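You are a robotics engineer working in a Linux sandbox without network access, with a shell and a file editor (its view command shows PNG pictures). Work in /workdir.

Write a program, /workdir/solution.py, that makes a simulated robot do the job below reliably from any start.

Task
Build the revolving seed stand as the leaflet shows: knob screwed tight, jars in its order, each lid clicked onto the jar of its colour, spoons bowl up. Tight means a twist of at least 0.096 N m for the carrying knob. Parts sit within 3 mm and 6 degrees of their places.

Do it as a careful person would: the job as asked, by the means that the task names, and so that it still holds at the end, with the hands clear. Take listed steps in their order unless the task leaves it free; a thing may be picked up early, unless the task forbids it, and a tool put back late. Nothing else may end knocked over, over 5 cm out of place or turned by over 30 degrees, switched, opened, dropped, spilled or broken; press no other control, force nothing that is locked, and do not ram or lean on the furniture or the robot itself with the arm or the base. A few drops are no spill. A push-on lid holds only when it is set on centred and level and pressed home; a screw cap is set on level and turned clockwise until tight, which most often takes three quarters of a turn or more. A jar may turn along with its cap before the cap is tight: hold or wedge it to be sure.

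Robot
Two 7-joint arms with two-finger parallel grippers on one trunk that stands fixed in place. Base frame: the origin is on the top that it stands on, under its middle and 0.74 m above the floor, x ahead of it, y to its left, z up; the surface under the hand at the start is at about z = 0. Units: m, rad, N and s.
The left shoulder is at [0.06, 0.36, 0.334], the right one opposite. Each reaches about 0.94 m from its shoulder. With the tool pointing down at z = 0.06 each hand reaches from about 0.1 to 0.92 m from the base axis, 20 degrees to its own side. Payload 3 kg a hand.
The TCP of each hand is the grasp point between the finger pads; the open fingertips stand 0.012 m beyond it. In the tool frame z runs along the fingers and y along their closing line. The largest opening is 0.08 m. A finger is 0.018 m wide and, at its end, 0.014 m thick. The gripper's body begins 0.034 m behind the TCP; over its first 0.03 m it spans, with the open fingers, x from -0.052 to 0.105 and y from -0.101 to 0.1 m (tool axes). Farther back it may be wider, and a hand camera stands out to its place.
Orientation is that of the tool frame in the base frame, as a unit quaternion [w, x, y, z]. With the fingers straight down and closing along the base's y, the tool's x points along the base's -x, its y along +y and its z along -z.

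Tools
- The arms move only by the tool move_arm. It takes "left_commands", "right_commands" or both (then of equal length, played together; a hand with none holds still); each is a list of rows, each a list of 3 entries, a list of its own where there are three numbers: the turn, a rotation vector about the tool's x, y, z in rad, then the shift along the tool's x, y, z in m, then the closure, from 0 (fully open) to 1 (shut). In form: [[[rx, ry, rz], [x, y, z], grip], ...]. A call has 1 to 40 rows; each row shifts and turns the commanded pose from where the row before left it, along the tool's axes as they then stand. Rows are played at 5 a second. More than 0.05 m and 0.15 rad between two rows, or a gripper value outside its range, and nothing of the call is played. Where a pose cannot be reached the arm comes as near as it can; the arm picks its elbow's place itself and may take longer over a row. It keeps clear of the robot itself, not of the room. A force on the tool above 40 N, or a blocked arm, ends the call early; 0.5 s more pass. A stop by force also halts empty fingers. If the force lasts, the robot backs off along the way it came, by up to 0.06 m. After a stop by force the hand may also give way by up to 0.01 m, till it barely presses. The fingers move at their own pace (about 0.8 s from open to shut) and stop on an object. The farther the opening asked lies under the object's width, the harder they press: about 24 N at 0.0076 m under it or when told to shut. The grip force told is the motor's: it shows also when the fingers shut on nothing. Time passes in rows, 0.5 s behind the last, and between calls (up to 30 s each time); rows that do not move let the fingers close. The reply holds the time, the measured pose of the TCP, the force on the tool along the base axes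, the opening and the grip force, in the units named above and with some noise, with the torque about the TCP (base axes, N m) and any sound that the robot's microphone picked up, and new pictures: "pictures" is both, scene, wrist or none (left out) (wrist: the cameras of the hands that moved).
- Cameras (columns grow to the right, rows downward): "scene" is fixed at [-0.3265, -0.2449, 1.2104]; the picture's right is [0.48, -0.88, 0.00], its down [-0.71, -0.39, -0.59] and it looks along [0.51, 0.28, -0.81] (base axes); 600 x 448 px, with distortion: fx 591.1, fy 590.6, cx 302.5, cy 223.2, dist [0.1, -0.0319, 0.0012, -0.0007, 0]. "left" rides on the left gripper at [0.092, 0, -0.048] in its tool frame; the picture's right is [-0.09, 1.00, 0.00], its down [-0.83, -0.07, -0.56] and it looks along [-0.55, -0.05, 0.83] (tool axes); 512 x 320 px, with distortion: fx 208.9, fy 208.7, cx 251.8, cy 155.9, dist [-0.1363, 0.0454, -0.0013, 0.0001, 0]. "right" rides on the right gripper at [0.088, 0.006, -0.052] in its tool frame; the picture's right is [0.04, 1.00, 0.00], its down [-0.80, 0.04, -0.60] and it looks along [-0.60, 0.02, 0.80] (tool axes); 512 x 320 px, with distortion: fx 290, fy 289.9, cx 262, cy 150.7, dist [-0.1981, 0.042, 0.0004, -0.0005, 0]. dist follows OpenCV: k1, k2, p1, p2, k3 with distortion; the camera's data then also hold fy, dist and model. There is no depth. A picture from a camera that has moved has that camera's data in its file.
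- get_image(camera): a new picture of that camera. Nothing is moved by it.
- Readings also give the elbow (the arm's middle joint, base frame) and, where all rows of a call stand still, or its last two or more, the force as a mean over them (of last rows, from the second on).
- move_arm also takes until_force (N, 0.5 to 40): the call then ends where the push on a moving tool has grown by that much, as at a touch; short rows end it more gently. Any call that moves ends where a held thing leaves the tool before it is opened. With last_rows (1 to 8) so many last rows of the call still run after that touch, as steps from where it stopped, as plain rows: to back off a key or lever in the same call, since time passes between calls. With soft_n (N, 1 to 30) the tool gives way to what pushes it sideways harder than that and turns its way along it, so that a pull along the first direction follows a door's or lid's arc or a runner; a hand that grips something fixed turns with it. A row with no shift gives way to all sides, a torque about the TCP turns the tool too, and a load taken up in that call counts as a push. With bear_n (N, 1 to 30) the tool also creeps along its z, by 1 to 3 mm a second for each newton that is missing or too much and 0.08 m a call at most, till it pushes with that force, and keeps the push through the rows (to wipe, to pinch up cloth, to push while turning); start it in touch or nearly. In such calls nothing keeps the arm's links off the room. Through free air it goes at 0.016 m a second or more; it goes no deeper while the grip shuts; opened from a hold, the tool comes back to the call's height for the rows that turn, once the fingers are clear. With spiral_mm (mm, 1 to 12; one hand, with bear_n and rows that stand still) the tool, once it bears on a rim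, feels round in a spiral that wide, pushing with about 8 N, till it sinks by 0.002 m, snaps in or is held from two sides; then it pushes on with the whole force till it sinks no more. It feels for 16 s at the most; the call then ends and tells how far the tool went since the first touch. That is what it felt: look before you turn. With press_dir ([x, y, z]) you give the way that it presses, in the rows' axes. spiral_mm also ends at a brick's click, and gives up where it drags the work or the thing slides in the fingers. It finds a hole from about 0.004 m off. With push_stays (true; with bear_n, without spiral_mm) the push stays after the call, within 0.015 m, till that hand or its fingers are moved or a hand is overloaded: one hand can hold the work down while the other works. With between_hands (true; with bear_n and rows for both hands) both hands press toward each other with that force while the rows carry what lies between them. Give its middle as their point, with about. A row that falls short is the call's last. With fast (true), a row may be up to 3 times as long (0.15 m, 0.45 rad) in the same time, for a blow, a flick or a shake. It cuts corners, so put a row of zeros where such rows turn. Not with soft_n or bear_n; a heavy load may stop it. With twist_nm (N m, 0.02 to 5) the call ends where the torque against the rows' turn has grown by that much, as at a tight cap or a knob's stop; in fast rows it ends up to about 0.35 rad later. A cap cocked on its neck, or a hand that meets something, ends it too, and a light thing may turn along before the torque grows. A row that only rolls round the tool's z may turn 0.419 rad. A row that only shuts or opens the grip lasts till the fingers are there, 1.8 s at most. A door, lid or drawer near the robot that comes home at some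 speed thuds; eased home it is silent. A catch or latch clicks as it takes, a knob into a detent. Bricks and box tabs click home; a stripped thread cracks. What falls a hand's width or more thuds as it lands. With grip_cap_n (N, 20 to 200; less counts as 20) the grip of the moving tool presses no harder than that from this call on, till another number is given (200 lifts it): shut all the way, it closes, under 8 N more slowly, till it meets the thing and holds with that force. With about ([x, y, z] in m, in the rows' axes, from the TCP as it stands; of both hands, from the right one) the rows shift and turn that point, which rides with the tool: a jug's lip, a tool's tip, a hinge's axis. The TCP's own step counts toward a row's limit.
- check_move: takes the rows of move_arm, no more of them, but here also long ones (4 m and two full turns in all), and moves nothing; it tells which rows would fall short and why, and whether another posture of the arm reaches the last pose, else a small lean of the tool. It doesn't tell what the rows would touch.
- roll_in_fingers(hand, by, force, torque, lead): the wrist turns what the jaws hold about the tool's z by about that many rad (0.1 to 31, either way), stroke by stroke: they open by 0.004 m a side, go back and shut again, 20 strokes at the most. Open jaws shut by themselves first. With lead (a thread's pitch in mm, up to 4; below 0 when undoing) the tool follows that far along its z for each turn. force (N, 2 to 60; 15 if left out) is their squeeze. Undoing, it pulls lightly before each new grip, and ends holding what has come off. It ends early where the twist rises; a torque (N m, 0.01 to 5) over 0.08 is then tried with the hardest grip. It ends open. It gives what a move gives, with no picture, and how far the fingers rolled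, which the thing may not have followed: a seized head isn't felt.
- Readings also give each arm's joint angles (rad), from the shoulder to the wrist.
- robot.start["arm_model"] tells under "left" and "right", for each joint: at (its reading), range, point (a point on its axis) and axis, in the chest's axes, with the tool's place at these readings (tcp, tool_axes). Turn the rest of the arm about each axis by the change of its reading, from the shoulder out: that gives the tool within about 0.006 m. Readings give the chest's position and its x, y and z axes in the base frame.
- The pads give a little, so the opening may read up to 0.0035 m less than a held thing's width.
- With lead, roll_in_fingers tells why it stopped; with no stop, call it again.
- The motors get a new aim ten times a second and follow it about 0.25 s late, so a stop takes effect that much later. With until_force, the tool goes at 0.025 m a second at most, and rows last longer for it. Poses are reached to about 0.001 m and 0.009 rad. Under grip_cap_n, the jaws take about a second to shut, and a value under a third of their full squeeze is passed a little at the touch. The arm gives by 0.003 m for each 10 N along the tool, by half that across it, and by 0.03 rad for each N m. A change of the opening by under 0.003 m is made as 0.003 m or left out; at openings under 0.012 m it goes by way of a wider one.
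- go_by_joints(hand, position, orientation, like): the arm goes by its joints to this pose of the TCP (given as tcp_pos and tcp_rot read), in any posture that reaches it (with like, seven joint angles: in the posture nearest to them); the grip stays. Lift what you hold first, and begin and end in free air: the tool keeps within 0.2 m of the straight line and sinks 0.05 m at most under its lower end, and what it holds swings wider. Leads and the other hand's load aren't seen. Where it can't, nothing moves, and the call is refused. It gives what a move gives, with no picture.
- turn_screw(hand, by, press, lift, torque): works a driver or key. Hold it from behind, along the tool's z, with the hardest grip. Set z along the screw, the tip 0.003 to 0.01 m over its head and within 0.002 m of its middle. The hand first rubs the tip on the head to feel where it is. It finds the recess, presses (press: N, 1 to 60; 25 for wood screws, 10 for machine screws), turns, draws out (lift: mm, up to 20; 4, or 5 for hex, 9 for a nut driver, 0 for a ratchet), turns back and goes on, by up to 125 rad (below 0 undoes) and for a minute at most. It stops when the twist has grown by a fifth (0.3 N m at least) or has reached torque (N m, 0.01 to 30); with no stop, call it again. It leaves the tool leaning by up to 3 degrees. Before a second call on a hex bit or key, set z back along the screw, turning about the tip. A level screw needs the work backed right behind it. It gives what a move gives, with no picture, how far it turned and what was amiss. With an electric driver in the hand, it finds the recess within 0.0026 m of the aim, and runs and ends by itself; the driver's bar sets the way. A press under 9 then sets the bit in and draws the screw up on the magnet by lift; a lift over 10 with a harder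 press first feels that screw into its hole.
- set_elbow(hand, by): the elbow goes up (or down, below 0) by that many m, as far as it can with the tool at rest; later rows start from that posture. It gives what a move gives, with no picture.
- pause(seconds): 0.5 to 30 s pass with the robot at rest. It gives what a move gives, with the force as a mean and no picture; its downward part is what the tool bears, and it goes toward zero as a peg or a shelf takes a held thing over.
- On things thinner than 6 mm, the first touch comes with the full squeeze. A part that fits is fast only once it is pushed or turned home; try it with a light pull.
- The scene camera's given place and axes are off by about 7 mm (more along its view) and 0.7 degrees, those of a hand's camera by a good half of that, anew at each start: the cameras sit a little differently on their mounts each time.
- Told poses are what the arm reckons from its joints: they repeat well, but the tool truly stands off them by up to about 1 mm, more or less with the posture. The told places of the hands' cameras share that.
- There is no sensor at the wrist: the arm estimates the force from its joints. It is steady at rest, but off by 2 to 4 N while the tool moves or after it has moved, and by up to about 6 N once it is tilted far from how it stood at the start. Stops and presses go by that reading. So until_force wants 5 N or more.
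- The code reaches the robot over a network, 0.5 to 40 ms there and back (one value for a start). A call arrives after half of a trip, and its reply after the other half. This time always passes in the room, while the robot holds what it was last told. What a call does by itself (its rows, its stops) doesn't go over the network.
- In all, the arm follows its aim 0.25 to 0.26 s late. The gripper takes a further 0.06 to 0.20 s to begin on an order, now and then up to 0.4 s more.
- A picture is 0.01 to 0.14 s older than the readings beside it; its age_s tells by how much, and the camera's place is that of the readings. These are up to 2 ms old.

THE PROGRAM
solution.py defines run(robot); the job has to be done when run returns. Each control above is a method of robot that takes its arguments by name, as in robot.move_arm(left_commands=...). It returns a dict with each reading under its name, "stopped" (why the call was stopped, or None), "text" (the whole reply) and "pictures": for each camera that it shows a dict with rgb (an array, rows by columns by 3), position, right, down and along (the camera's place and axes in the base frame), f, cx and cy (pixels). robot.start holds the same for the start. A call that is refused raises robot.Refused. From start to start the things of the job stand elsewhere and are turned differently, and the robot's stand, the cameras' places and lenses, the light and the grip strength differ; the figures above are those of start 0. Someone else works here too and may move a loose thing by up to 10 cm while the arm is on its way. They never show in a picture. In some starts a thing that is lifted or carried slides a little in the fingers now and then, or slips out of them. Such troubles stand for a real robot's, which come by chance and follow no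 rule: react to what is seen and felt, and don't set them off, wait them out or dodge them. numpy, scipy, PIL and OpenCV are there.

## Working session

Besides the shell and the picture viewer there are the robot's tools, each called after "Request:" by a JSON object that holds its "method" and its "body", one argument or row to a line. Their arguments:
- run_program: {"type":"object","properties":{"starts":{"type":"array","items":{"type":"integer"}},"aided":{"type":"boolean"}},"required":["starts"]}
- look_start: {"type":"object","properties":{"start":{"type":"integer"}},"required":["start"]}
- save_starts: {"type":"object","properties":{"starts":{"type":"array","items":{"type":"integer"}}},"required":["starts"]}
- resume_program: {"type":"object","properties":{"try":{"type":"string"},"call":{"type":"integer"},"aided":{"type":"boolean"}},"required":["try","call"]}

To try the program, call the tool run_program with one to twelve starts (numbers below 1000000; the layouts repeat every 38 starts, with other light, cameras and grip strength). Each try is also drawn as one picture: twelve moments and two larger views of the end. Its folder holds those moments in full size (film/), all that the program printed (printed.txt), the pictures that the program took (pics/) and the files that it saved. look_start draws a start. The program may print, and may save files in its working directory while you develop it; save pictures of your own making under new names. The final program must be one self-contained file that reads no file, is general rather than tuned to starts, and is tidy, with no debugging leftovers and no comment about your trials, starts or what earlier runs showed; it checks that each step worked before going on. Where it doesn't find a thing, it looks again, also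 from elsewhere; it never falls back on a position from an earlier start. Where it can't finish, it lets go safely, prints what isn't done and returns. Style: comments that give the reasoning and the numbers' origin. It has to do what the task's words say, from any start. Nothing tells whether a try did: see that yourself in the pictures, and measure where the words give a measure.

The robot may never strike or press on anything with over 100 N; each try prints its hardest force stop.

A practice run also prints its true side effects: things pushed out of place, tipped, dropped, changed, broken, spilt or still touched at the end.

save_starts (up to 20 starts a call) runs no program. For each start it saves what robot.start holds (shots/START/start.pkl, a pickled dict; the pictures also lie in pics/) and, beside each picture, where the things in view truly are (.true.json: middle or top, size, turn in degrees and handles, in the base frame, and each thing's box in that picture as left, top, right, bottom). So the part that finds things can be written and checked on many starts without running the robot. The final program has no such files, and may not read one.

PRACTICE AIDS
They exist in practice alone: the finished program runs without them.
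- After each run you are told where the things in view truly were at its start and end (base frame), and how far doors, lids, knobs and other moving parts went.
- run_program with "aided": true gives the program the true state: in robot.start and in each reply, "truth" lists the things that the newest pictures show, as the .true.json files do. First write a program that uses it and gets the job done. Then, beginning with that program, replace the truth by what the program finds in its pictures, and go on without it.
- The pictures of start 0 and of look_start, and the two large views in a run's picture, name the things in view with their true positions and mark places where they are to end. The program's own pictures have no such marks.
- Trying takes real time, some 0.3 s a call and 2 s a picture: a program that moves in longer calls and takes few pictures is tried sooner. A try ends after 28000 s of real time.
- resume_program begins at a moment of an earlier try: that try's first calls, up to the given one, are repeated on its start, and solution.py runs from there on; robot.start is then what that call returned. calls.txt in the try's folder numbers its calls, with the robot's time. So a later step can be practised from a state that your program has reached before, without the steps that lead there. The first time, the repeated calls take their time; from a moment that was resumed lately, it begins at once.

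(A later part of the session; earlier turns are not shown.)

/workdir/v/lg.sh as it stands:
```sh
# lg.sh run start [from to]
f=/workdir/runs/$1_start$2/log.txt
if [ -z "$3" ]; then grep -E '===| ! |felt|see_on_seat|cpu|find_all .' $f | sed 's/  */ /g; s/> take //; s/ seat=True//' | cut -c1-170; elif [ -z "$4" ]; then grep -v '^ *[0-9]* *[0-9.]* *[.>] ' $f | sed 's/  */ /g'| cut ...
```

```bash
cd /workdir; for s in 35 13; do echo "#### $s"; sh v/lg.sh 036 $s | grep -E ' ! |===|cpu' | grep -v go_by | head -30; done
```

```text
#### 35
 83 87.1 === bearing right [265.5 167.4 16.5 -0.8 0.7] -> [330.6 -24.3 32.8 0. 0.7]
 197 209.1 === dish left [467.2 143.5 20. 1.8 0.7] -> [329.2 -24.3 46.4 0.5 0.7]
 241 263.2 ! drive_home the dish isn't seen on the stand score 0.15 dish[326.8 -22.7 42.8]t0.3 err[-60.2 -14.7 29.5]T12
 310 338.0 ! advance the dish wasn't found score 0.21 sleeve[ 459.4 -687.2 -0. ]t0.0 err[ 258.4 -807.2 -1.2]T0
 378 418.7 ! advance the dish wasn't found score 0.19 sleeve[ 148.1 -435.8 -0. ]t0.0 err[ -52.9 -555.8 -1.2]T0
 446 500.4 ! advance the dish wasn't found score 0.12 sleeve[ 99.7 272.5 -0. ]t0.0 err[-101.3 152.5 -1.2]T0
 514 577.9 ! advance the dish wasn't found score 0.15 sleeve[ 93.4 270.7 -0. ]t0.0 err[-107.6 150.7 -1.2]T0
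 582 661.1 ! advance the dish wasn't found score 0.2 sleeve[ 532.9 -700.9 0. ]t0.0 err[ 331.9 -820.9 -1.2]T0
 650 738.0 ! advance the dish wasn't found score 0.07 sleeve[812.3 165.8 -0. ]t0.0 err[611.3 45.8 -1.2]T0
 718 813.6 ! advance the dish wasn't found score 0.06 sleeve[810.5 158.2 -0. ]t0.0 err[609.5 38.2 -1.2]T0
 786 892.7 ! advance the dish wasn't found score 0.26 sleeve[ 148.5 -269.4 0. ]t0.0 err[ -52.5 -389.4 -1.2]T0
 854 972.0 ! advance the dish wasn't found score 0.14 sleeve[ 98.4 270.4 -0. ]t0.0 err[-102.6 150.4 -1.2]T0
 922 1045.8 ! advance the dish wasn't found score 0.2 sleeve[ 147.8 -433.6 -0. ]t0.0 err[ -53.2 -553.6 -1.2]T0
 990 1127.5 ! advance the dish wasn't found score 0.18 sleeve[ 148.2 -435.9 -0. ]t0.0 err[ -52.8 -555.9 -1.2]T0
1058 1207.2 ! advance the dish wasn't found score 0.15 sleeve[ 99.1 270.6 -0. ]t0.0 err[-101.9 150.6 -1.2]T0
1126 1285.3 ! advance the dish wasn't found score 0.17 sleeve[ 148. -434.9 -0. ]t0.0 err[ -53. -554.9 -1.2]T0
1194 1363.5 ! advance the dish wasn't found score 0.2 sleeve[ 148. -437.7 -0. ]t0.0 err[ -53. -557.7 -1.2]T0
1262 1442.4 ! advance the dish wasn't found score 0.14 sleeve[ 98.6 270.3 -0. ]t0.0 err[-102.4 150.3 -1.2]T0
1262 1442.4 < cpu 274
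#### 13
 82 91.3 === foot right [136.9 71.5 66. -0.3 0. ] -> [183. 24. 66. -0.5 0. ] seat=False
 139 139.3 === bearing right [241.4 -85.7 16.4 0. 0.7] -> [182.9 24.5 32.8 0.3 0.7]
 229 230.0 === dish right [318.2 302.8 19.9 -1. 0.7] -> [183. 24.8 46.4 0.3 0.7]
 284 313.7 ! lower the dish slipped out of the fingers score 0.83 dish[183.4 25.7 100.4]t9.1 err[ 1. 0.2 -0.2]T9
 359 406.4 ! advance the dish wasn't found score 0.13 sleeve[290.8 582.2 0. ]t0.0 err[-35.2 819.2 0. ]T0
 427 494.3 ! advance the dish wasn't found score 0.17 sleeve[338.8 595.1 0. ]t0.0 err[ 12.8 832.1 0. ]T0
 497 587.1 ! advance the dish wasn't found score 0.2 sleeve[350.8 598.5 -0. ]t0.0 err[ 24.8 835.5 -0. ]T0
 567 665.9 ! advance the dish wasn't found score 0.15 sleeve[301.3 585.7 -0. ]t0.0 err[-24.7 822.7 -0. ]T0
 633 736.9 ! survey the stand wasn't found score 0.3 bearing[161.2 6.2 16.7]t0.1 err[ 0.2 -0.8 0.2]T1
 705 833.6 ! advance the dish wasn't found score 0.22 sleeve[351. 598.9 0. ]t0.0 err[ 25. 835.9 0. ]T0
 775 908.2 ! advance the dish wasn't found score 0.09 sleeve[ 595.4 -695.1 -0. ]t0.0 err[ 269.4 -458.1 -0. ]T0
 841 978.1 ! survey the stand wasn't found score 0.29 bearing[161. 6.2 16.6]t0.1 err[-0. -0.8 0.1]T1
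 911 1066.8 ! advance the dish wasn't found score 0.13 sleeve[ 86.5 -271. -0. ]t0.0 err[-239.5 -34. -0. ]T0
 980 1143.4 ! advance the dish wasn't found score 0.14 sleeve[ 86.2 -271.2 -0. ]t0.0 err[-239.8 -34.2 -0. ]T0
1046 1214.3 ! survey the stand wasn't found score 0.3 bearing[161. 6. 16.6]t0.0 err[-0. -1. 0.1]T1
1117 1298.8 ! advance the dish wasn't found score 0.17 sleeve[329.2 592.7 0. ]t0.0 err[ 3.2 829.7 0. ]T0
1190 1384.5 ! advance the dish wasn't found score 0.14 sleeve[326.3 591.6 -0. ]t0.0 err[ 0.3 828.6 -0. ]T0
1258 1469.1 ! advance the dish wasn't found score 0.12 sleeve[ 86.8 -270.9 -0. ]t0.0 err[-239.2 -33.9 -0. ]T0
1326 1553.1 ! advance the dish wasn't found score 0.16 sleeve[288. 581.9 -0. ]t0.0 err[-38. 818.9 -0. ]T0
1326 1553.1 < cpu 320
```

```bash
cd /workdir && cat dev/p4_plan.py; sed -n 55,120p dev/p5_job.py
```

```text
# ---------------------------------------------------------------------------------------------
# Choosing grips and places
# ---------------------------------------------------------------------------------------------

ANY_YAW = np.arange(24) * np.pi / 12
SWING = 0.28  # a tight ring is worked down by turning it this far to either side
STROKE = 2.1  # the knob is turned so far with each grip
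WIDE, NARROW = 18, 9  # how far the fingers open beyond a part's width: on the table, and on the stand


@dataclass
class Way:
    """How a part is taken, and where it is let go."""
    cost: float
    part: Thing
    arm: Arm
    pick: np.ndarray
    width: float
    upright: float  # the hand's lean at which the part is upright
    drop: np.ndarray = None
    to_seat: bool = False
    blind: bool = False  # the stand can't be seen with the part in hand

    def carried(self, pose):
        """The part as it will be with the hand at a pose."""
        rotation = tool_axes(pose) @ tool_axes(self.pick).T
        return replace(self.part).move(pose[:3] - self.pick[:3], rotation, self.pick[:3])

    def righting(self):
        """The height and lean at which to let go so that the part comes to stand; None if there is none.

        Near the table the hand can't lean far, so a low part is let go aslant, well within the
        angle at which it would tip over. One that is upside down gets onto its edge first.
        """
        shape, options = self.part.shape, []
        for lean in np.arange(-1.2, 1.2, 0.02):
            then = self.carried(np.array([0, 0, 0, 0, lean]))
            depth = -min(then.surface[:, 2].min(), then.place[2])
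            fall = max(lowest_tcp(lean) - depth, 0)
            slant, limit = ((then.tilt, 0.6 * np.arctan(2 * shape.profile[0, 1] / shape.height))
                            if self.part.lying else (abs(then.tilt - np.pi / 2), 0.1))
            if fall < 12 and slant < limit:
                options.append((fall + 40 * slant, depth + fall, lean))
        return min(options)[1:] if options else None


def cheapest(ways):
    return sorted((way for way in ways if np.isfinite(way.cost)), key=lambda way: way.cost)


def best_pose(arm, poses, costs, ask):
    """The cheapest pose and its cost; with ask, the cheapest that the robot's own check allows too.

    A closer look shifts a pose by a few mm, so one at the very edge of the arm's reach costs extra.
    """
    best = np.inf, poses[0]
    for cost, pose in ((costs[index], poses[index]) for index in np.argsort(costs)[:6]):
        if cost < best[0] and (not ask or arm.reaches(pose, margin=10)):
            return cost, pose
        if cost + 10 < best[0] and arm.reaches(pose):
            best = cost + 10, pose
    return best


@contextmanager
def supposed(thing, **changes):
    """Plan as if a thing were otherwise."""
    real = vars(thing).copy()
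    vars(thing).update(changes)
    yield
    vars(thing).update(real)


def grip_height(part, lean):
    """The TCP over the underside of a part that isn't on its side."""
    return max(part.handling.grip, part.handling.floor + lowest_tcp(lean))


def kinds_of_grip(part):
    """(place of the TCP, yaws, lean, width between the pads, lean at which the part would be upright)."""
    width = part.handling.width
    if not part.lying:
        for lean in Handling.leans + (0.82, 0.91, 0.98):
            if part.upright:
                yield part.along(grip_height(part, lean)), ANY_YAW, lean, width, lean
            else:
                yield at_height(part.place, grip_height(part, lean)), ANY_YAW, lean, width, np.inf
        return
    # With the pads across it, leaning the hand the other way stands it up.
    for lean in (0.91, 0.79, 0.6, 0.36, 0, -0.45):
        place = part.along(part.handling.pinch)
        z = max(place[2], lowest_tcp(lean)) - 1.5 * (part.shape is SPOON)  # that needs the tips on the table
        yield at_height(place, z), [part.yaw], lean, width, lean - part.tilt
        yield at_height(place, z), [part.yaw + np.pi], lean, width, lean + part.tilt
        if part.shape is not SPOON:  # end to end it can only be shifted
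            yield at_height(part.middle, z), part.yaw + ANY_YAW[6::12], lean, part.shape.height, np.inf


class Planner:
    def __init__(self, room, arms):
        self.room, self.arms = room, arms

    def lookout(self, place, arms):
        """An arm and a pose from which to look down at a place."""
        options = []
        for arm, lean in itertools.product(arms, (0, 0.5)):
            poses = arm.poses(place, ANY_YAW, lean)
            cost, pose = best_pose(arm, poses, arm.rate(poses, 80), ask=True)
            options.append((cost + 3 * lean + 2 * (not arm.calibrated), arm, pose))
        return min(options, key=lambda option: option[0])[1:]

    def grips(self, part, skip=()):
        """The best way to take a part for each arm and kind of grip. In a nook, the yaws between are tried too."""
        found = []
        for between in (0, 1 / 3, -1 / 3):
            for arm, (place, yaws, lean, width, upright) in itertools.product(self.arms, kinds_of_grip(part)):
                poses = arm.poses(place, np.add(yaws, between * ANY_YAW[1]), lean)
                costs = arm.rate(poses, width + WIDE, [part, *skip]) + 0.5 * (not arm.calibrated)
                if part.shape is SPOON and part.upright:  # its bowl goes between the fingers best flat to them
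                    costs += 8 * np.cos(poses[:, 3] - part.yaw) ** 2
                cost, pose = best_pose(arm, poses, costs, ask=not skip)
                if np.isfinite(cost):
                    found.append(Way(cost, part, arm, pose, width, upright))
                    yield found[-1]
            if found:
                break

    def seating(self, arm, part, lean, origin=None, skip=()):
        """The cost and the best pose that holds a part in its seat; origin is the part's in the tool frame."""
        room, ask, yaws, swing = self.room, not skip, ANY_YAW, (0,)
        if part in room.column:
            skip = [*room.column, *skip]
            swing = np.linspace(0, -STROKE, 7) if part is room.knob else (-SWING, 0, SWING)
        else:
            skip = [part, room.plate, *room.jars, *skip]
            if lean in part.handling.leans:  # the fingers have room only if they close across the spoke
                yaws = room.spoke(part) + np.add.outer([0, np.pi], [0, -0.15, 0.15]).ravel()
        poses = arm.poses(room.seat(part), yaws, lean)
        poses[:, :3] += grip_height(part, lean) * UP if origin is None else -tool_axes(poses) @ origin
        return best_pose(arm, poses, arm.rate(poses, part.handling.width + NARROW, skip, swing), ask)

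    def to_seat(self, part):
        """The ways to take a part straight to its seat, the best first. An upright hand is preferred."""
        found = []
        for way in self.grips(part):
            if way.upright in part.handling.leans or part.shape is SPOON and abs(way.upright) < 1.25:
                origin = (part.place - way.pick[:3]) @ tool_axes(way.pick)
                cost, drop = self.seating(way.arm, part, way.upright, origin)
                found.append(replace(way, cost=way.cost + cost + 5 * abs(way.upright), drop=drop, to_seat=True))
        return cheapest(found)

    @staticmethod
    def to_spot(grips, spot, stand_up):
        found = []
        for way in grips:
            if release := way.righting() if stand_up else (way.pick[2], way.pick[4]):
                z, lean = release
                drops = way.arm.poses(at_height(spot, z), ANY_YAW, lean)
                extra = 10 * way.carried(drops[0]).tilt if stand_up else 2 * abs(lean)
                found += [replace(way, cost=way.cost + cost + extra, drop=drop)
                          for drop, cost in zip(drops, way.arm.rate(drops, way.width + WIDE, [way.part]))]
        return cheapest(found)

    def free_spots(self, part):
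        """Bare places on the table between the arms: roomy ones first, and of those the nearer."""
        room, radius = self.room, part.handling.pinch + 10 if part.lying else part.shape.radius
        gap = room.gap(TABLE + 3 * UP, [part]) - radius
        reach = np.array([np.linalg.norm((TABLE - shoulder)[..., :2], axis=2) for shoulder in room.shoulders])
        way = np.linalg.norm(TABLE - part.place, axis=2)
        usable = (gap > 12) & (TABLE[..., 0] > 180) & (abs(TABLE[..., 1]) < 400) & (reach.min(0) > 320) & (way > 25)
        if part is not room.foot:
            gap = np.minimum(gap, np.linalg.norm(TABLE - room.foot.place, axis=2) - 125 - radius)
        chart = usable * (gap > 0) * (300 + gap.clip(0, 80) - 0.08 * way - 0.3 * (reach.max(0) - 600).clip(0)
                                      - 0.6 * (300 - TABLE[..., 0]).clip(0))
        return list(peaks(chart, 14, 40))

    def site_is_good(self):
        """Whether the whole stand can be built where the foot is, however the plate ends up turned."""
        room, loose = self.room, self.room.parts[1:]

        def served(part):
            return any(np.isfinite(self.seating(arm, part, part.handling.leans[0], skip=loose)[0])
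                       for arm in self.arms)

        good = room.gap(room.foot.place + 30 * UP, room.parts) > 85 and all(map(served, room.column[1:]))
        for yaw in ANY_YAW[::2]:
            with supposed(room.plate, place=room.foot.place, axes=turn(yaw * UP)):
                good = good and served(room.spoons[0])
        return good and not any(map(self.is_in_the_way, room.spoons))

    def can_go_on(self, part, next_up):
        if part is self.room.foot:
            return self.site_is_good()
        if not part.upright and part.shape is not SPOON:
            return any(self.to_spot(self.grips(part), part.middle, stand_up=True))
        return any(self.to_seat(part) if next_up else self.grips(part))

    def relays(self, part, next_up=False):
        """The ways to put a part on a free spot from which it can go on: upright, or else better turned."""
        grips = [] if part.shape is SPOON and part.upright else list(self.grips(part))
        stand_ups = (False,) if part.upright or part.shape is SPOON else (True, False)
        for stand_up, spot in itertools.product(stand_ups, self.free_spots(part) if grips else ()):
            for way in self.to_spot(grips, spot, stand_up)[:8 if part.lying and not stand_up else 2]:
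                then = way.carried(way.drop).come_to_rest()
                with supposed(part, place=then.place, axes=then.axes):
                    good = self.can_go_on(part, next_up)
                if good and way.arm.reaches(way.drop):
                    yield way

    def drags(self, part):
        """The ways to draw a flat part into the open, pressed under the shut fingertips."""
        if part.shape is SPOON and part.lying:
            spots = [part.along(z) + 3 * UP for z in (12, 50, 88)]
        elif part.shape.height < 13 and not part.lying:
            spots = at_height(part.place, part.shape.height) + 0.6 * part.shape.radius * AROUND[::8]
        else:
            return
        shifts, found = np.multiply.outer([45, 90], AROUND[::3]).reshape(-1, 3), []
        gaps = self.room.gap(np.multiply.outer(np.linspace(0, 1, 7), shifts)[:, :, None] + part.surface, [part])
        merits = gaps[-1].clip(0, 90).mean(-1) - 0.3 * np.linalg.norm(part.middle + shifts - TABLE.mean((0, 1)), axis=1)
        brushes = gaps.min((0, 2)) < min(gaps[0].min(), 4)
        for arm, lean, spot in itertools.product(self.arms, Handling.leans + (0.91, 1.05), spots):
            poses = arm.poses(spot, ANY_YAW, lean)
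            poses[:, :3] -= tool_axes(poses) @ [-9 * np.sign(lean), 0, 12]  # the tips' lowest edge
            costs = arm.rate(poses, 0, [part])
            for pose, cost in zip(poses[np.isfinite(costs)], costs[np.isfinite(costs)]):
                found.append(Way(cost, part, arm, pose, 0, np.inf))
        for way in cheapest(found)[:30]:
            ends = way.pick + np.c_[shifts, 0 * shifts[:, :2]]
            costs = sum(way.arm.rate(way.pick + share * (ends - way.pick), 0, [part]) for share in (0.3, 0.65, 1))
            costs = np.where(brushes, np.inf, costs - merits)
            if np.isfinite(costs.min()) and way.arm.route(hover(way.pick), [way.pick, ends[costs.argmin()]]):
                yield replace(way, drop=ends[costs.argmin()])

    def is_in_the_way(self, part):
        """Whether the finished stand would stand on a part, or leave no room to take it."""
        room = self.room
        with supposed(room.foot, shape=FINISHED):
            return part.place is not None and (apart(part.middle, room.foot.place) < 105
                                               or not any(self.grips(part, room.parts[1:])))

    def in_seat(self, part):
        """The ways to take hold of a part again that has stopped short of home."""
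        found = []
        for arm, lean in itertools.product(self.arms, part.handling.leans):
            cost, drop = self.seating(arm, part, lean)
            pick = np.r_[part.along(grip_height(part, lean)), drop[3:]]
            found.append(Way(cost + 5 * abs(lean), part, arm, pick, part.handling.width, lean, drop, True))
        return cheapest(found)

    def ways(self, part, next_up=True):
        """Straight to its seat if that can be done; else by a free spot; else a neighbour goes first, or it is dragged."""
        def own_ways():
            return itertools.chain(self.to_seat(part) if next_up else (), self.relays(part, next_up))

        yield from own_ways()
        neighbours = self.room.solids([part, *self.room.spoons, *self.room.built])
        for other in sorted(neighbours, key=lambda other: apart(other.place, part.place))[:4]:
            with supposed(other, place=None):
                helps = any(own_ways())
            if helps:
                yield from self.relays(other)
        yield from self.drags(part)
    def calibrate(self, arm):
        """Feel the table's height, then set the camera right on the foot and what lies about it."""
        room = self.room
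        for spot in self.planner.free_spots(replace(room.sleeve, place=room.foot.place)):
            poses = arm.poses(at_height(spot, 12), ANY_YAW, 0)
            costs = arm.rate(poses, 20)
            if np.isfinite(costs.min()):
                break
        else:
            raise Setback("there is no bare spot at which to feel the table")
        arm.opening = 20
        pose = poses[costs.argmin()]
        arm.travel(hover(pose))
        if arm.sink(arm.aim[2] - pose[2] - 14, TOUCH) or not arm.sink(30, TOUCH, step=1.2):
            raise Setback("the table isn't where it was seen")
        error = arm.tcp[2] - 12  # the fingertips stand 12 mm beyond the TCP
        arm.table, arm.aim = arm.table + error, arm.aim - error * UP
        arm.line(hover(pose))
        arm.opening, views = 80, []
        # An error of the mount turns with the hand, while the things stay: that tells them apart.
        for place, (yaw, z) in itertools.product((room.foot.place, spot),
                                                 ((-1.6, 170), (0, 230), (1.6, 170), (3.0, 200), (0, 150))):
            with suppress(NoWay):
                if len(views) < 5:
                    arm.travel(arm.poses(at_height(place, z), [arm.kin.bearing(place) + yaw], 0)[0])
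                    views.append(arm.view())
        if len(views) < 3:
            raise Setback(f"the {arm.side} camera has too few views to be set right")
        column = [thing for thing in room.column if thing in room.built or thing is room.foot]
        groups = [column] + [[thing] for thing in room.solids([*room.built, room.foot, *room.spoons])]
        fit(groups, views, ON_TABLE, room.screens, [arm], reaches=(10, 8, 5, 3, 2, 1.5, 1.5))
        arm.calibrated = True

    def views_from(self, arm, pose, aside):
        """Pictures from both sides of a pose, which see round whatever hides the middle."""
        views = []
        for side in (1, -1):
            with suppress(NoWay):
                arm.travel(pose + np.r_[side * aside * heading(pose[3] + np.pi / 2), 0, 0])
                views.append(arm.view())
        arm.travel(pose)
        return views if len(views) == 2 else views + [arm.view()]

    def close_views(self, place, arms=()):
        arm, pose = self.planner.lookout(place, arms or self.arms)
        if not arm.calibrated:
            self.calibrate(arm)
        arm.opening = 80
        return self.views_from(arm, pose, 50)

    def see_stand(self, views):
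        if self.room.see_stand(views) < SEEN:
            raise Setback("the stand isn't where it was")

    def see_tumbled(self, part):
        """Which face a small thing lies on shows only from close by."""
        self.room.find(part, self.close_views(at_height(part.middle, 120)))
        if part.place is None:
            raise Setback(f"the {part.name} isn't where it seemed to be")
        part.tumbled = False

    def see_part(self, part, views):
        before = replace(part)
        turns = either_way(0.3, 0.05) if part.lying else either_way(part.shape.period / 2, 0.1)
        search([part], views, level_grid((0, 0), 9, 1.5), turns, self.room.screens, part.middle)
        fit([[part]], views, freedom_of(part), self.room.screens)
```

```bash
cd /workdir && sh v/lg.sh 036 35 197 242 | grep -v check | cut -c1-190
```

```text
 197 209.1 . l 3 [330.3 -24.3 130.7] F [-1. -1. -1.] M 0.11 w 79.5 0.1 
 197 209.1 < see_stand 0.73 foot[330.1 -24.5 0.2]t0.0 err[ 0. -0.5 0.4]T0
 197 209.1 > take === dish left [467.2 143.5 20. 1.8 0.7] -> [329.2 -24.3 46.4 0.5 0.7] seat=True
 199 214.9 . l 26 [433.3 134.4 80.2] F [ 0. -1. -1.] M 0.07 w 41.7 0.1 
 200 214.9 . pic 32
 202 216.9 . l 7 [501.5 153. 80.7] F [-1. 0. -1.] M 0.01 w 41.7 0.2 
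 203 216.9 . pic 33
 205 218.2 . l 4 [466.8 142.9 81.2] F [-1. -1. -0.] M 0.41 w 41.7 0.0 
 205 218.2 < see_part 0.7 dish[466.8 144.3 0. ]t0.1 err[-0.2 0.3 0.7]T0
 206 218.9 . l 1 [466.2 144.6 72.5] F [-1. -1. -2.] M 0.13 w 41.7 0.0 
 207 221.6 . l 11 {uf7} [466. 145.1 20.7] F [-1. -0. -1.] M 0.18 w 41.7 0.1 
 208 222.8 . l 1 [465.9 145.2 20.7] F [-0. -1. -1.] M 0.17 w 22.1 25.1 
 209 224.4 . l 6 [465.5 145.2 54.9] F [ 0. -1. -3.] M 0.05 w 22.1 24.7 
 209 224.4 > see_load [-12.29 0. 15.79] [ 0.66 -0. -0.75]
 210 224.4 . pic 34
 210 224.4 < see_load 0.7 [-13.43 -0.23 15.81] [ 0.66 0. -0.75] dish[465.8 145. 33.5]t0.4 err[-0.2 0.9 0.2]T0
 212 228.2 . l 15 [331.9 -24.6 125.6] F [ 5. -1. 2.] M 0.21 w 22.1 24.9 
 213 228.9 . l 1 {uf7} [331.9 -24.6 125.6] F [ 5. -1. 2.] M 0.23 w 22.1 25.4 
 213 228.9 > see_load [-13.43 -0.23 15.81] [ 0.66 0. -0.75]
 214 228.9 . pic 35
 214 228.9 < see_load 0.77 [-14.5 -0.17 15.1 ] [ 0.66 0. -0.75] dish[332.8 -24.4 104. ]t0.5 err[ 1.8 0.7 -0.3]T2
 215 230.0 . l 2 {uf7} [330. -24.8 117. ] F [ 4. -1. 2.] M 0.32 w 22.1 25.1 
 216 230.7 . l 1 [328.9 -24.9 115.5] F [ 5. -1. 2.] M 0.13 w 22.1 25.1 
 217 232.5 . l 8 {uf7} [333.6 -24.1 114. ] F [ 5. -1. 1.] M -0.05 w 22.1 25.4 stopped in row 6 (left hand): touch
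 218 241.4 . l 10 {'bear_n': 7, 'spiral_mm': 4} [380. -12.7 62.5] F [ 4. -0. 8.] M 0.1 w 22.1 25.2 the left tool went since the first touch: [0.046, 0.0109, -0.0492]
 218 241.4 < start miss [49.5 12.9 14.5]
 219 242.5 . l 4 {uf10} [383.9 -11.4 62.5] F [ 6. 1. -1.] M 0.27 w 22.1 24.6 stopped in row 3 (left hand): touch
 220 243.8 . l 18 {uf7} [385.1 -11. 62.5] F [ 4. 0. -2.] M 0.18 w 22.1 25.0 stopped in row 4 (left hand): touch
 221 244.9 . l 3 [384.1 -10.8 62.3] F [3. 2. 6.] M -0.42 w 22.4 24.8 
 222 246.4 . l 5 [384.8 -12.1 59.2] F [ 6. -0. 4.] M 0.63 w 22.1 25.0 
 223 247.9 . l 5 [384.6 -10.9 57.6] F [6. 0. 8.] M 0.11 w 22.7 25.2 
 224 249.3 . l 5 [385.6 -11.7 56.7] F [ 1. -1. -1.] M 0.27 w 22.1 25.0 stopped in row 5 (left hand): the force on the tool passed its limit at 40 N (the readings are from after the stop); th
 225 250.4 . l 3 [386.8 -10.2 55.4] F [ 2. -1. 6.] M 0.07 w 22.1 24.6 
 226 251.9 . l 5 [386.9 -10.8 52.7] F [ 3. -1. 0.] M 0.32 w 22.1 25.1 
 227 253.4 . l 5 [388.1 -8.6 49.6] F [4. 4. 4.] M -0.01 w 22.1 24.8 
 228 254.9 . l 5 [388. -11.1 47.1] F [6. 0. 6.] M 0.51 w 22.1 24.9 
 229 255.6 . l 1 [387.5 -11. 47.4] F [ 7. 0. -2.] M 0.34 w 22.1 24.8 
 229 255.6 < lower felt -0.6
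 230 257.1 . l 1 [387.4 -10.9 47.3] F [ 1. -0. 0.] M 0.16 w 31.1 0.1 
 231 258.8 . l 6 [385.8 -11.1 107.6] F [ 0. -1. -0.] M -0.09 w 31.1 0.1 
 235 260.8 . l 7 [316.8 24.2 141.3] F [ 1. -1. -0.] M 0.18 w 80.1 0.1 
 236 260.8 . pic 36
 238 262.1 . l 4 [342.6 -72.7 140.8] F [ 0. -0. 0.] M 0.0 w 80.1 0.1 
 239 262.1 . pic 37
 241 263.2 . l 3 [330. -24.6 141.1] F [ 0. -2. -1.] M -0.06 w 80.1 0.0 
 241 263.2 < see_on_seat False 0.15 dish[326.8 -22.7 42.8]t0.3 err[-60.2 -14.7 29.5]T12
 241 263.2 ! drive_home the dish isn't seen on the stand score 0.15 dish[326.8 -22.7 42.8]t0.3 err[-60.2 -14.7 29.5]T12
 241 263.2 PRINT Setback: the dish isn't seen on the stand.
 242 264.4 . l 3 [330.2 -24.3 181. ] F [ 0. -2. -0.] M -0.13 w 80.1 0.0 
```

```bash
cd /workdir && sh v/lg.sh 036 13 229 290 | grep -v check | cut -c1-190
```

```text
 229 230.0 . r 3 [182.9 25.4 123.5] F [-1. 0. -1.] M -0.1 w 79.6 0.1 
 229 230.0 < see_stand 0.71 foot[182.6 24.8 -0.1]t0.0 err[-0.4 -0.2 -0.1]T0
 229 230.0 > take === dish right [318.2 302.8 19.9 -1. 0.7] -> [183. 24.8 46.4 0.3 0.7] seat=True
 231 232.9 . r 12 [347.4 320.1 72.5] F [-2. -1. 1.] M -0.46 w 41.6 0.1 
 232 232.9 . pic 32
 234 235.0 . r 7 [287.1 285.3 73.6] F [-4. -2. -1.] M -0.66 w 41.6 0.0 
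 235 235.0 . pic 33
 237 236.0 . r 2 [318.3 302.6 73. ] F [-2. -1. -0.] M -0.55 w 41.6 0.1 
 237 236.0 < see_part 0.71 dish[319. 301.7 -0. ]t0.0 err[ 1. -0.3 0.5]T0
 238 236.9 . r 1 [319. 301.6 65.5] F [-3. -1. 1.] M -0.58 w 41.6 0.1 
 239 239.6 . r 11 {uf7} [318.7 302.1 13.2] F [-3. 0. 1.] M -0.48 w 41.6 0.0 
 240 240.7 . r 1 [318.9 302. 12.7] F [-3. 1. 1.] M -0.5 w 22.1 33.9 
 241 242.4 . r 6 [318.2 301.7 48.2] F [-4. -0. -1.] M -0.56 w 22.1 33.7 
 241 242.4 > see_load [-12.89 0. 14.28] [ 0.66 -0. -0.75]
 242 242.4 . pic 34
 242 242.4 < see_load 0.79 [-12.72 0.31 15.35] [ 0.66 -0.01 -0.75] dish[318.1 302.2 34.8]t0.2 err[ 0.1 -0.7 -0.7]T0
 244 246.2 . r 15 [182.3 24.3 115.3] F [-3. 2. -4.] M -0.12 w 21.8 33.8 
 245 246.9 . r 1 {uf7} [182.3 24.9 115.5] F [-3. 1. -4.] M -0.19 w 21.8 34.3 
 245 246.9 > see_load [-12.72 0.31 15.35] [ 0.66 -0.01 -0.75]
 246 246.9 . pic 35
 246 246.9 < see_load 0.83 [-15.15 0.42 15.42] [ 0.77 -0.01 -0.64] dish[183.4 25.7 100.4]t9.1 err[ 1. 0.2 -0.2]T9
 247 248.0 . r 2 {uf7} [184.6 25.5 108.6] F [-2. -0. -2.] M -0.21 w 21.8 33.7 
 248 248.7 . r 1 [185.3 24.7 109.4] F [-2. -0. -3.] M -0.25 w 21.8 34.1 
 249 250.6 . r 8 {uf7} [184.9 24.6 105. ] F [-2. 1. -1.] M -0.11 w 21.8 33.9 stopped in row 7 (right hand): touch
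 250 267.8 . r 10 {'bear_n': 7, 'spiral_mm': 4} [184.5 24.1 103.8] F [-2. -1. 6.] M -0.27 w 21.8 33.5 the right tool went since the first touch: [-0.0006, -0.0006, -0.0012]
 250 267.8 < start miss [-0.3 -1. 62.4]
 251 269.1 . r 20 {uf10} [187.1 25.1 100. ] F [-3. 1. -2.] M -0.19 w 22.1 33.9 stopped in row 4 (right hand): touch
 252 270.3 . r 27 {uf7} [187. 25.1 100.1] F [-4. 0. -2.] M -0.19 w 22.1 34.1 stopped in row 3 (right hand): touch
 253 271.4 . r 3 [187.4 25.7 98.3] F [-2. -3. 3.] M -0.3 w 22.1 34.3 
 254 272.9 . r 5 [194. 24.3 98.6] F [ 7. -6. 15.] M -0.09 w 22.1 33.7 
 255 274.4 . r 5 [188.3 27. 94.1] F [-2. 5. 8.] M 0.1 w 22.1 34.3 
 256 276.0 . r 5 [194.8 24.2 90.7] F [ 8. -5. 9.] M -0.1 w 22.1 34.2 
 257 277.5 . r 5 [189.5 26.7 86.2] F [-1. 2. 5.] M -0.16 w 22.1 34.2 
 258 279.0 . r 5 [196.7 22.8 87. ] F [ 16. -12. 19.] M 0.07 w 22.1 33.6 
 259 280.5 . r 5 [190.6 29. 82. ] F [1. 7. 8.] M -0.19 w 22.1 34.1 
 260 282.1 . r 5 [198. 23.4 81.8] F [ 17. -13. 23.] M 0.18 w 22.1 33.8 
 261 283.7 . r 5 [193. 29.9 77.9] F [ 8. 10. 14.] M -0.18 w 22.1 34.1 
 262 285.2 . r 5 [196. 25.3 75.9] F [ 9. -4. 20.] M 0.17 w 22.1 34.5 
 263 286.4 . r 5 [194.4 27.4 73.4] F [-3. -1. -3.] M -0.3 w 22.1 34.0 stopped in row 4 (right hand): the force on the tool passed its limit at 40 N (the readings are from after the stop); th
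 264 287.3 . r 2 [198.3 26.8 72.8] F [ 3. -2. 5.] M -0.19 w 22.1 33.9 
 265 288.8 . r 5 [195.5 28.3 68.3] F [ 1. 2. -4.] M -0.1 w 22.1 33.6 
 266 290.4 . r 5 [200.3 27.6 67.9] F [ 7. -4. 10.] M 0.09 w 22.1 34.4 
 267 291.9 . r 5 [197. 29.6 63.3] F [1. 4. 3.] M -0.05 w 22.1 34.0 
 268 293.4 . r 5 [200.8 27.8 62.4] F [ 9. -3. 13.] M 0.25 w 22.1 34.4 
 269 294.9 . r 5 [197.7 30.2 59.5] F [ 1. 0. 13.] M -0.34 w 22.1 33.8 
 270 296.4 . r 5 [202.6 28.2 59.1] F [12. -3. 25.] M 0.07 w 22.9 34.0 
 271 297.8 . r 5 [200.3 29.8 57.5] F [-5. -2. -1.] M -0.24 w 22.1 33.4 stopped in row 4 (right hand): the force on the tool passed its limit at 40 N (the readings are from after the stop); t
 272 299.1 . r 3 [204.5 30.6 57.8] F [ 2. -1. 6.] M -0.09 w 22.1 33.9 
 273 300.6 . r 5 [202.6 32.2 54.8] F [-0. 4. 6.] M -0.2 w 22.1 33.9 
 274 302.1 . r 5 [208.3 29.9 54.1] F [ 9. -5. 21.] M 0.13 w 22.9 33.5 
 275 303.0 . r 5 [208.6 31.7 53.1] F [-1. -1. -2.] M -0.38 w 22.1 33.6 stopped in row 3 (right hand): the force on the tool passed its limit at 40 N (the readings are from after the stop); t
 276 303.8 . r 1 [209.3 31.3 52.9] F [-1. -3. 8.] M -0.02 w 22.1 34.3 
 277 304.6 . r 5 [209.2 31.6 52.6] F [-2. 1. -2.] M -0.26 w 22.1 33.8 stopped in row 2 (right hand): the force on the tool passed its limit at 40 N (the readings are from after the stop); th
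 278 305.3 . r 1 [209.7 31. 52.6] F [-3. 1. 6.] M -0.08 w 22.1 33.7 
 279 306.9 . r 5 [211. 32.1 50.4] F [-1. -5. 10.] M -0.3 w 22.1 34.2 
 280 308.4 . r 5 [214. 32.3 49.8] F [ 4. 2. 18.] M 0.13 w 22.1 33.8 
 281 309.4 . r 5 [213.2 31.9 49.2] F [-1. 0. -3.] M -0.14 w 22.1 34.0 stopped in row 3 (right hand): the force on the tool passed its limit at 40 N (the readings are from after the stop); th
 282 310.1 . r 1 [215.1 32. 49.2] F [-2. -0. 8.] M -0.1 w 22.1 33.9 
 283 311.8 . r 5 [215.3 33.2 47.5] F [-1. -2. 10.] M -0.22 w 22.1 34.2 
 284 313.7 . r 5 [216.2 32.8 41.6] F [-2. 2. 0.] M -0.29 w 0.0 26.6 stopped in row 5 (right hand): the held thing left the tool; the commanded pose is now the measured one
 284 313.7 ! lower the dish slipped out of the fingers score 0.83 dish[183.4 25.7 100.4]t9.1 err[ 1. 0.2 -0.2]T9
 284 313.7 PRINT Setback: the dish slipped out of the fingers.
 285 314.6 . r 1 [216.6 32.9 41.9] F [-2. 2. 0.] M -0.29 w 9.9 0.0 
 286 315.7 . r 3 [215.8 32.5 76.4] F [-3. 0. -3.] M -0.43 w 9.9 0.1 
 288 321.5 . r 26 [ 254.7 -561.3 372.9] F [-2. -2. 0.] M -0.14 w 79.8 0.2 
 289 322.2 . r 1 [ 254.7 -561.2 372.9] F [-2. -2. -0.] M -0.13 w 79.8 0.0 
 290 327.6 ! go_by_joints right [-2.67 1.49 2.37 2.63 -0.81 1.85 0.92] clock: 327.6
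```

```bash
cd /workdir && cat dev/p3_arm.py; grep -h "see_load.*dish" runs/03[46]_start*/log.txt | sed 's/  */ /g' | awk '{print $NF}' | tr '\n' ' '
```

```text
# ---------------------------------------------------------------------------------------------
# The arms
# ---------------------------------------------------------------------------------------------

STEEP = 0.8  # a hand that leans more than this can reach in under and between the robot's own parts


def hover(pose):
    """Where the fingertips wait over a grip, clear of the part."""
    return raised(pose, 35 if pose[4] > STEEP else 60)


def backed_off(pose):
    """A steeply leaning hand drawn back, along its fingers, out of such a nook."""
    return pose - np.r_[90 * tool_axes(pose)[:, 2], 0, 0] * (pose[4] > STEEP)


def hand_balls(opening):
    """The hand as balls (x, y, z, radius) in the tool frame, from the gripper's data sheet."""
    half = opening / 2
    # Fingers: 18 wide, 14 thick at the pads and flaring out to 27 above them.
    balls = [(x, side * (half + y), z, 0) for side in (-1, 1) for x in (-9, 0, 9)
             for y, z in ((0, 12), (14, 12), (14, -4), (21, -13), (27, -22))]
    # Palm, from 34 behind the TCP; the box on its -x side; the camera on its +x side.
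    balls += [(x, y, -42, 8) for x in (-13, 0, 13) for y in np.linspace(-96, 96, 15)]
    balls += [(0, y, -68, 26) for y in np.linspace(-80, 80, 7)]
    balls += [(x, y, -50, 5) for x in (-35, -49) for y in (-13, 0, 13)]
    balls += [(x, y, z, 14) for x, z in ((84, -64), (102, -58)) for y in (-14, 14)]
    # The column up to the wrist.
    balls += [(0, 0, z, 52) for z in (-105, -150, -200, -240)] + [(70, 0, -95, 25)]
    return np.array(balls, float)


def lowest_tcp(lean):
    """How low the TCP may come over the table: the fingertips 1.5 mm clear of it, the rest 3 mm."""
    balls = hand_balls(0)
    margins = np.where(balls[:, 3] > 0, balls[:, 3] + 3, 1.5)
    return (margins - balls[:, :3] @ tool_axes([0, 0, 0, 0, lean])[2]).max()


class Kinematics:
    """The arm's joints from robot.start["arm_model"], to rank poses before check_move is asked."""

    FREE = [0, 1, 3, 4, 5, 6]  # joint 3 stays at 0, the elbow-up posture that the arm prefers

    def __init__(self, model, chest):
        self.rest = np.array(model["at"])
        self.low, self.high = np.array(model["range"]).T
        self.points = (np.array(model["point"]) + chest) * 1000
        self.axes = unit(np.array(model["axis"]))
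        self.tcp = (np.array(model["tcp"]) + chest) * 1000
        self.tool = np.array(model["tool_axes"]).T
        self.shoulder = self.points[0]

    def bearing(self, places):
        reach = np.asarray(places)[..., :2] - self.shoulder[:2]
        return np.arctan2(reach[..., 1], reach[..., 0])

    def forward(self, joints):
        rotation, shift, points, axes = np.eye(3)[None], np.zeros((len(joints), 3)), [], []
        for point, axis, change in zip(self.points, self.axes, (joints - self.rest).T):
            points.append(rotation @ point + shift)
            rotation = rotation @ turn(np.outer(change, axis))
            axes.append(rotation @ axis)
            shift = points[-1] - rotation @ point
        return (rotation @ self.tcp + shift, rotation @ self.tool,
                np.stack(points, 1), np.stack(axes, 1))

    def solve(self, poses):
        """Joint angles, their least distance to a limit (-1: out of reach) and the joints' places."""
        poses = np.atleast_2d(poses)
        goal, bearing = tool_axes(poses), self.bearing(poses)
        # Newton steps from a half-bent arm that already faces the goal and has its wrist rolled.
        joints = np.tile([0.0, 0.1, 0.0, 2.2, 0.0, 0.9, 0.0], (len(poses), 1))
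        joints[:, 0] = bearing * self.axes[0, 2]
        joints[:, 6] = (bearing - poses[:, 3]) * self.axes[0, 2]
        for _ in range(12):
            tcp, tool, points, axes = self.forward(joints)
            twist = Rotation.from_matrix(goal @ tool.transpose(0, 2, 1)).as_rotvec()
            error = np.c_[(poses[:, :3] - tcp) / 300, twist]
            rows = np.dstack([np.cross(axes, tcp[:, None] - points) / 300, axes])[:, self.FREE]
            step = np.linalg.solve(rows @ rows.transpose(0, 2, 1) + 0.002 * np.eye(6),
                                   rows @ error[..., None])[..., 0]
            joints[:, self.FREE] += step / np.maximum(1, 2 * abs(step).max(1, keepdims=True))
        slack = np.minimum(joints - self.low, self.high - joints).min(1)
        return joints, np.where(np.linalg.norm(error, axis=1) < 0.003, slack, -1), points


class Arm:
    """One arm. It keeps the commanded pose, since the rows of move_arm are steps from that."""

    def __init__(self, robot, side, room):
        self.robot, self.side, self.room = robot, side, room
        self.kin = Kinematics(robot.start["arm_model"][side], robot.start["chest position"])
        room.shoulders.append(self.kin.shoulder)
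        self.outward = np.sign(self.kin.shoulder[1])
        self.mount = np.zeros(6)  # correction of the camera's told place and axes
        self.table = -5.0  # the table's height as this arm reckons it, until it is felt
        self.calibrated = False
        self.heard = ""
        self.load = self.in_hand = None  # the Thing in the fingers, and its pose in the tool frame
        self.load_width = 0
        self.read(robot.start)
        self.aim, self.aim_axes, self.opening = self.tcp, self.axes, self.width

    def read(self, reply):
        self.text = reply["text"]
        self.heard += " ".join(line for line in self.text.splitlines() if "heard" in line)
        self.tcp = np.array(reply[self.side + "_tcp_pos"]) * 1000 - self.table * UP
        self.axes = Rotation.from_quat(np.roll(reply[self.side + "_tcp_rot"], -1)).as_matrix()
        self.joints = np.array(reply[self.side + "_joint angles"])
        self.width = reply[self.side + "_gripper_width"] * 1000
        self.push = reply[self.side + "_contact_force"][2]
        self.twist = reply[self.side + "_ft_torque"][2]
        if self.load is not None:
            self.load.become(replace(self.in_hand).move(self.tcp, self.axes, 0))

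    def hold(self, thing):
        self.load, self.in_hand = thing, replace(thing).move(-self.tcp, self.axes.T, self.tcp)
        self.load_width = self.width

    def view(self):
        return View(self, self.robot.get_image(camera=self.side)["pictures"][self.side])

    def trust_reading(self, share):
        """Draw the reckoned command toward the reading."""
        self.aim = self.aim + share * (self.tcp - self.aim)
        self.aim_axes = self.aim_axes @ turn(share * turn_between(self.aim_axes, self.axes))

    @property
    def pose(self):
        """The commanded pose; its yaw is unwound by the wrist's roll, which spans over a half turn."""
        rough = self.kin.bearing(self.aim) - self.joints[6] * self.kin.axes[0, 2]
        closing, along = self.aim_axes[:, 1], self.aim_axes[:, 2]
        yaw = rough + wrap(np.arctan2(-closing[0], closing[1]) - rough)
        return np.r_[self.aim, yaw, np.arctan2(-along @ heading(yaw), -along[2])]

    @property
    def downward(self):
        return (-UP @ self.aim_axes).tolist()

    def polar(self, pose):
        """(radius, bearing, z, yaw against the bearing, lean) about the shoulder."""
        bearing = self.kin.bearing(pose)
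        return np.array([apart(pose, self.kin.shoulder), bearing, pose[2], pose[3] - bearing, pose[4]])

    def from_polar(self, radius, bearing, z, yaw, lean):
        return np.r_[(self.kin.shoulder + radius * heading(bearing))[:2], z, yaw + bearing, lean]

    def poses(self, place, yaws, lean):
        """Poses at one place, their yaws unwound toward the middle of the wrist's roll."""
        middle = self.kin.bearing(place) - (self.kin.low[6] + self.kin.high[6]) / 2 * self.kin.axes[0, 2]
        return np.array([np.r_[place, middle + wrap(yaw - middle), lean] for yaw in yaws])

    # -- moves --------------------------------------------------------------------------------

    def steps(self, poses):
        """The turn and shift from each pose to the next, in the tool's axes."""
        place, axes = self.aim, self.aim_axes
        for pose, next_axes in zip(poses, tool_axes(poses)):
            yield turn_between(axes, next_axes), (pose[:3] - place) @ axes
            place, axes = pose[:3], next_axes

    def rows(self, steps):
        closure = float(np.clip(1 - self.opening / 80, 0, 1))
        return {self.side + "_commands": [[rotation.tolist(), (shift / 1000).tolist(), closure]
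                                          for rotation, shift in steps]}

    def send(self, rows, pushing=False, **options):
        """One call of move_arm. True if a touch or twist that was asked for ended it."""
        reply = self.robot.move_arm(**rows, **options)
        self.read(reply)
        why = reply["stopped"] or ("out of reach" if "out of reach" in self.text else "")
        if "row's line" in why or "bear_n" in options:
            self.aim = at_height(self.aim, self.tcp[2])
        if "row's line" not in why:
            # Each stop puts the reckoning off by a millimetre or so; free moves make up for that.
            self.trust_reading(1 if why or "spiral_mm" in options else 0 if pushing else 0.3)
        if self.load is not None and self.width < self.load_width - 3.5:
            lost, self.load = self.load, None
            lost.place, lost.tumbled = None, True
            raise Setback(f"the {lost.name} slipped out of the fingers")
        # A spiral always tells why it ended; even a slow touch can jolt the reading past the force limit.
        expected = ("asked" in why or "spiral_mm" in options
                    or "its limit" in why and (pushing or "until_force" in options))
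        if why and not expected:
            raise Setback(f"the {self.side} arm {why.split(';')[0]}")
        return bool(why)

    def play(self, poses, **options):
        """Move through poses, one a row."""
        for part in np.array_split(np.array(poses), -(-len(poses) // 40)):
            rows = self.rows(self.steps(part))
            self.aim, self.aim_axes = part[-1, :3], tool_axes(part[-1])
            if self.send(rows, **options):
                return True
        return False

    def line(self, goal, step=15.0, **options):
        """Straight move, at most `step` mm and 0.14 rad a row (a row may turn 0.15)."""
        start = self.pose
        count = max(np.linalg.norm(goal[:3] - start[:3]) / step, np.hypot(*(goal - start)[3:]) / 0.13)
        return self.play(np.linspace(start, goal, int(count) + 2)[1:], **options)

    def rest(self, count=1, **options):
        return self.send(self.rows([(0 * UP, 0 * UP)] * count), pushing=True, **options)

    def grip(self, opening, **options):
        self.opening = opening
        self.rest(**options)

    def settle(self, target, point=0 * UP):
        """Bring a point of the tool frame right to a target. The joints stick, so that the tool
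        stops up to 1.5 mm off its aim; the aim is moved on by most of what is missing."""
        for _ in range(4):
            miss = target - self.tcp - self.axes @ point
            if np.linalg.norm(miss * [1, 1, 0.5]) < 0.6:
                break
            self.line(self.pose + np.r_[0.7 * miss, 0, 0], 5)

    def sink(self, by, force, step=5.0):
        """Straight down; True if a touch ended it."""
        return self.line(raised(self.pose, -by), step, until_force=force)

    # -- planning -----------------------------------------------------------------------------

    def sweep(self, corners, step):
        """Poses along corners given in polar form: arcs about the shoulder keep the elbow's bend."""
        poses = []
        for a, b in zip(corners, corners[1:]):
            radius, bearing, z, yaw, lean = b - a
            length = np.linalg.norm([radius, bearing * max(a[0], b[0]), z * (2 if z < 0 else 1)])
            count = max(length, np.hypot(yaw + bearing, lean) * max(step / 0.13, 110)) / step
            poses += [self.from_polar(*p) for p in np.linspace(a, b, int(np.ceil(count)) + 1)[1:]]
        return np.array(poses or [self.from_polar(*corners[-1])])

    def clearance(self, poses, opening, skip=(), load=()):
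        """For each pose: the slack of the joints, and the gap from hand, wrist and load to the room."""
        poses = np.atleast_2d(poses)
        _, slack, joints = self.kin.solve(poses)
        hand = hand_balls(opening)
        centres = [poses[:, None, :3] + hand[:, :3] @ tool_axes(poses).transpose(0, 2, 1)]
        # The wrist and the lower forearm, about 130 mm thick with their housings.
        centres += [(joints[:, 4] + share * (joints[:, 3] - joints[:, 4]))[:, None]
                    for share in (0, 0.2, 0.4)]
        centres += [poses[:, None, :3] + np.reshape(load, (-1, 3))]
        radii = np.r_[hand[:, 3], [70] * 3, np.zeros(len(load))]
        centres = np.concatenate(centres, 1)
        over_table = np.where(radii > 0, centres[..., 2], np.inf)  # only the fingers come close to it
        gap = self.room.gap(centres, skip, allowance=0.4 * radii)
        return slack, (np.minimum(gap, over_table) - radii).min(1)

    def rate(self, poses, opening, skip=(), swing=(0,)):
        """What it costs to come down to each pose and swing there; infinite where that can't be done."""
        checked = [poses + [0, 0, 0, yaw, 0] for yaw in swing] + [[backed_off(hover(pose)) for pose in poses]]
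        slack, gap = np.reshape(self.clearance(np.concatenate(checked), opening, skip), (2, len(checked), -1)).min(1)
        stretch = (np.linalg.norm(poses[:, :2] - self.kin.shoulder[:2], axis=1) - 450) / 250
        cost = 0.15 / slack.clip(0.01) + 12 / gap.clip(1, 30) + stretch ** 2 + 0.1 * abs(poses[:, 3] - self.pose[3])
        return np.where((slack > 0.04) & (gap > 2.5), cost, np.inf)

    def load_points(self):
        """The underside of what is carried, from the TCP, as a disc that covers any turn of it."""
        if self.load is None:
            return ()
        reach = self.load.surface - self.tcp
        radius = np.linalg.norm(reach[:, :2], axis=1).max()
        depth = max(-reach[:, 2].min(), np.linalg.norm(self.in_hand.place))
        return np.concatenate([share * radius * AROUND[::2] - depth * UP for share in (0.3, 0.65, 1)])

    def kept_low(self, start, a, b, end):
        """A straight crossing that rises only where it has to: a load that slips then has less far to fall."""
        corners, path = [start], np.linspace(a, b, 40)
        for z in np.arange(start[2], a[2] - 20, 45):
            low = [at_height(corner, z) for corner in path]
            slack, gap = self.clearance([self.from_polar(*corner) for corner in low], 0, [self.load], self.load_points())
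            count = np.cumprod((slack > 0.03) & (gap > 14)).sum() - 3
            if count > 0:
                corners, path = corners + [low[0], low[count]], path[count:]
        return [*corners, path[0], b, end]

    def clear_routes(self, first, last):
        """Corners of the ways that rise, cross over clear of the room and come down; the lowest first."""
        start, end = self.polar(first), self.polar(last)
        skip, load, lowest = [self.load], self.load_points(), max(start[2], end[2])
        for z in [lowest] + [z for z in (110, 140, 175, 215, 260, 320, 380) if z > lowest + 10]:
            a, b = at_height(start, z), at_height(end, z)
            ends = self.clearance([self.from_polar(*a), self.from_polar(*b)], self.opening, skip, load)
            # Straight on; or with all turning done in the roomy middle of the arm's reach, to which the hand
            # may have to go on an arc inside the mast, or before it rises all the way.
            middle = np.r_[450, np.clip((a[1] + b[1]) / 2, -0.7, 0.7), z]
            via = [np.r_[middle, a[3], a[4] / 2], np.r_[middle, b[3], b[4] / 2]]
            arc_a, arc_b = (np.r_[pose[0], middle[1], pose[2:]] for pose in (a, b))
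            low_a, low_b = (at_height(pose, np.clip(175, pose[2], z)) for pose in (start, end))
            for corners in ([a, b], [a, *via, b], [a, arc_a, *via, arc_b, b], [low_a, *via, low_b]):
                slack, gap = self.clearance(self.sweep(corners, 15), self.opening, skip, load)
                if slack.min() >= 0 and gap.min() >= np.clip(ends[1].min() - 2, 2, 15):
                    if self.load is not None and len(corners) == 2:
                        yield self.kept_low(start, a, b, end)
                    yield [start, *corners, end]

    def route(self, goal, then=()):
        """The lowest clear way to a pose that the robot's own check allows, with the poses `then`; or None."""
        here, ends = self.pose, [(self.pose, goal)]
        if max(here[4], goal[4]) > STEEP:
            ends.append((backed_off(here), backed_off(goal)))
        for first, last in ends:
            for crossing in itertools.islice(self.clear_routes(first, last), 4):
                corners = [self.polar(here), *crossing, self.polar(goal)]
                poses = self.sweep(corners, 45)
                poses = poses[::-(len(poses) // 32 + 1)][::-1]
                verdict = self.robot.check_move(**self.rows(self.steps([*poses, *then])))["text"]
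                short = re.search(r"fall short: row (\d+)", verdict)
                if not short:
                    return corners
                if then and ("no clear posture" in verdict or int(short[1]) > len(poses)):
                    return None
        return None

    def reaches(self, pose, margin=0):
        """Whether the robot's own check lets the hand come down to a pose, and to those a margin beside it."""
        beside = [pose + np.r_[margin * way, 0, 0] for way in heading(THIRDS)]
        return self.route(hover(pose), [*map(hover, beside), *beside, pose]) is not None

    def travel(self, goal):
        corners = self.route(goal)
        if corners is None:
            raise NoWay(f"the {self.side} arm finds no clear way")
        self.play(self.sweep(corners, 45 if self.load is None else 30))

    def park(self):
        """High and swung out to its own side, where it leaves the table to the other arm."""
        goal = self.from_polar(280, 0.8 * self.outward, 380, 0, 0)
        if np.linalg.norm(goal[:3] - self.aim) > 5:
            with suppress(NoWay):
                self.travel(goal)
        # If the arm has wound itself into an odd posture, it goes back to the usual one by its joints.
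        usual = self.kin.solve(goal)[0][0]
        if abs(self.joints - usual).max() > 0.8 or apart(goal, self.aim) > 20:
            with suppress(Setback):
                self.line(at_height(self.pose, max(self.aim[2], 200)))
            quaternion = np.roll(Rotation.from_matrix(tool_axes(goal)).as_quat(), 1)
            self.read(self.robot.go_by_joints(hand=self.side, position=((goal[:3] + self.table * UP) / 1000).tolist(),
                                              orientation=quaternion.tolist(), like=usual.tolist()))
            self.trust_reading(1)
-0.9]T0 -0.7]T0 0.5]T0 -0.4]T1 -0.8]T0 ]T1 -0.1]T0 -0.4]T1 -0.6]T0 -0.3]T0 -0.7]T0 -0.2]T9 -0.3]T0 0.9]T0 0.5]T0 0.5]T0 -0.2]T0 -0.3]T1 0.2]T0 -0.3]T2 -0.2]T0 -0.6]T0 
```

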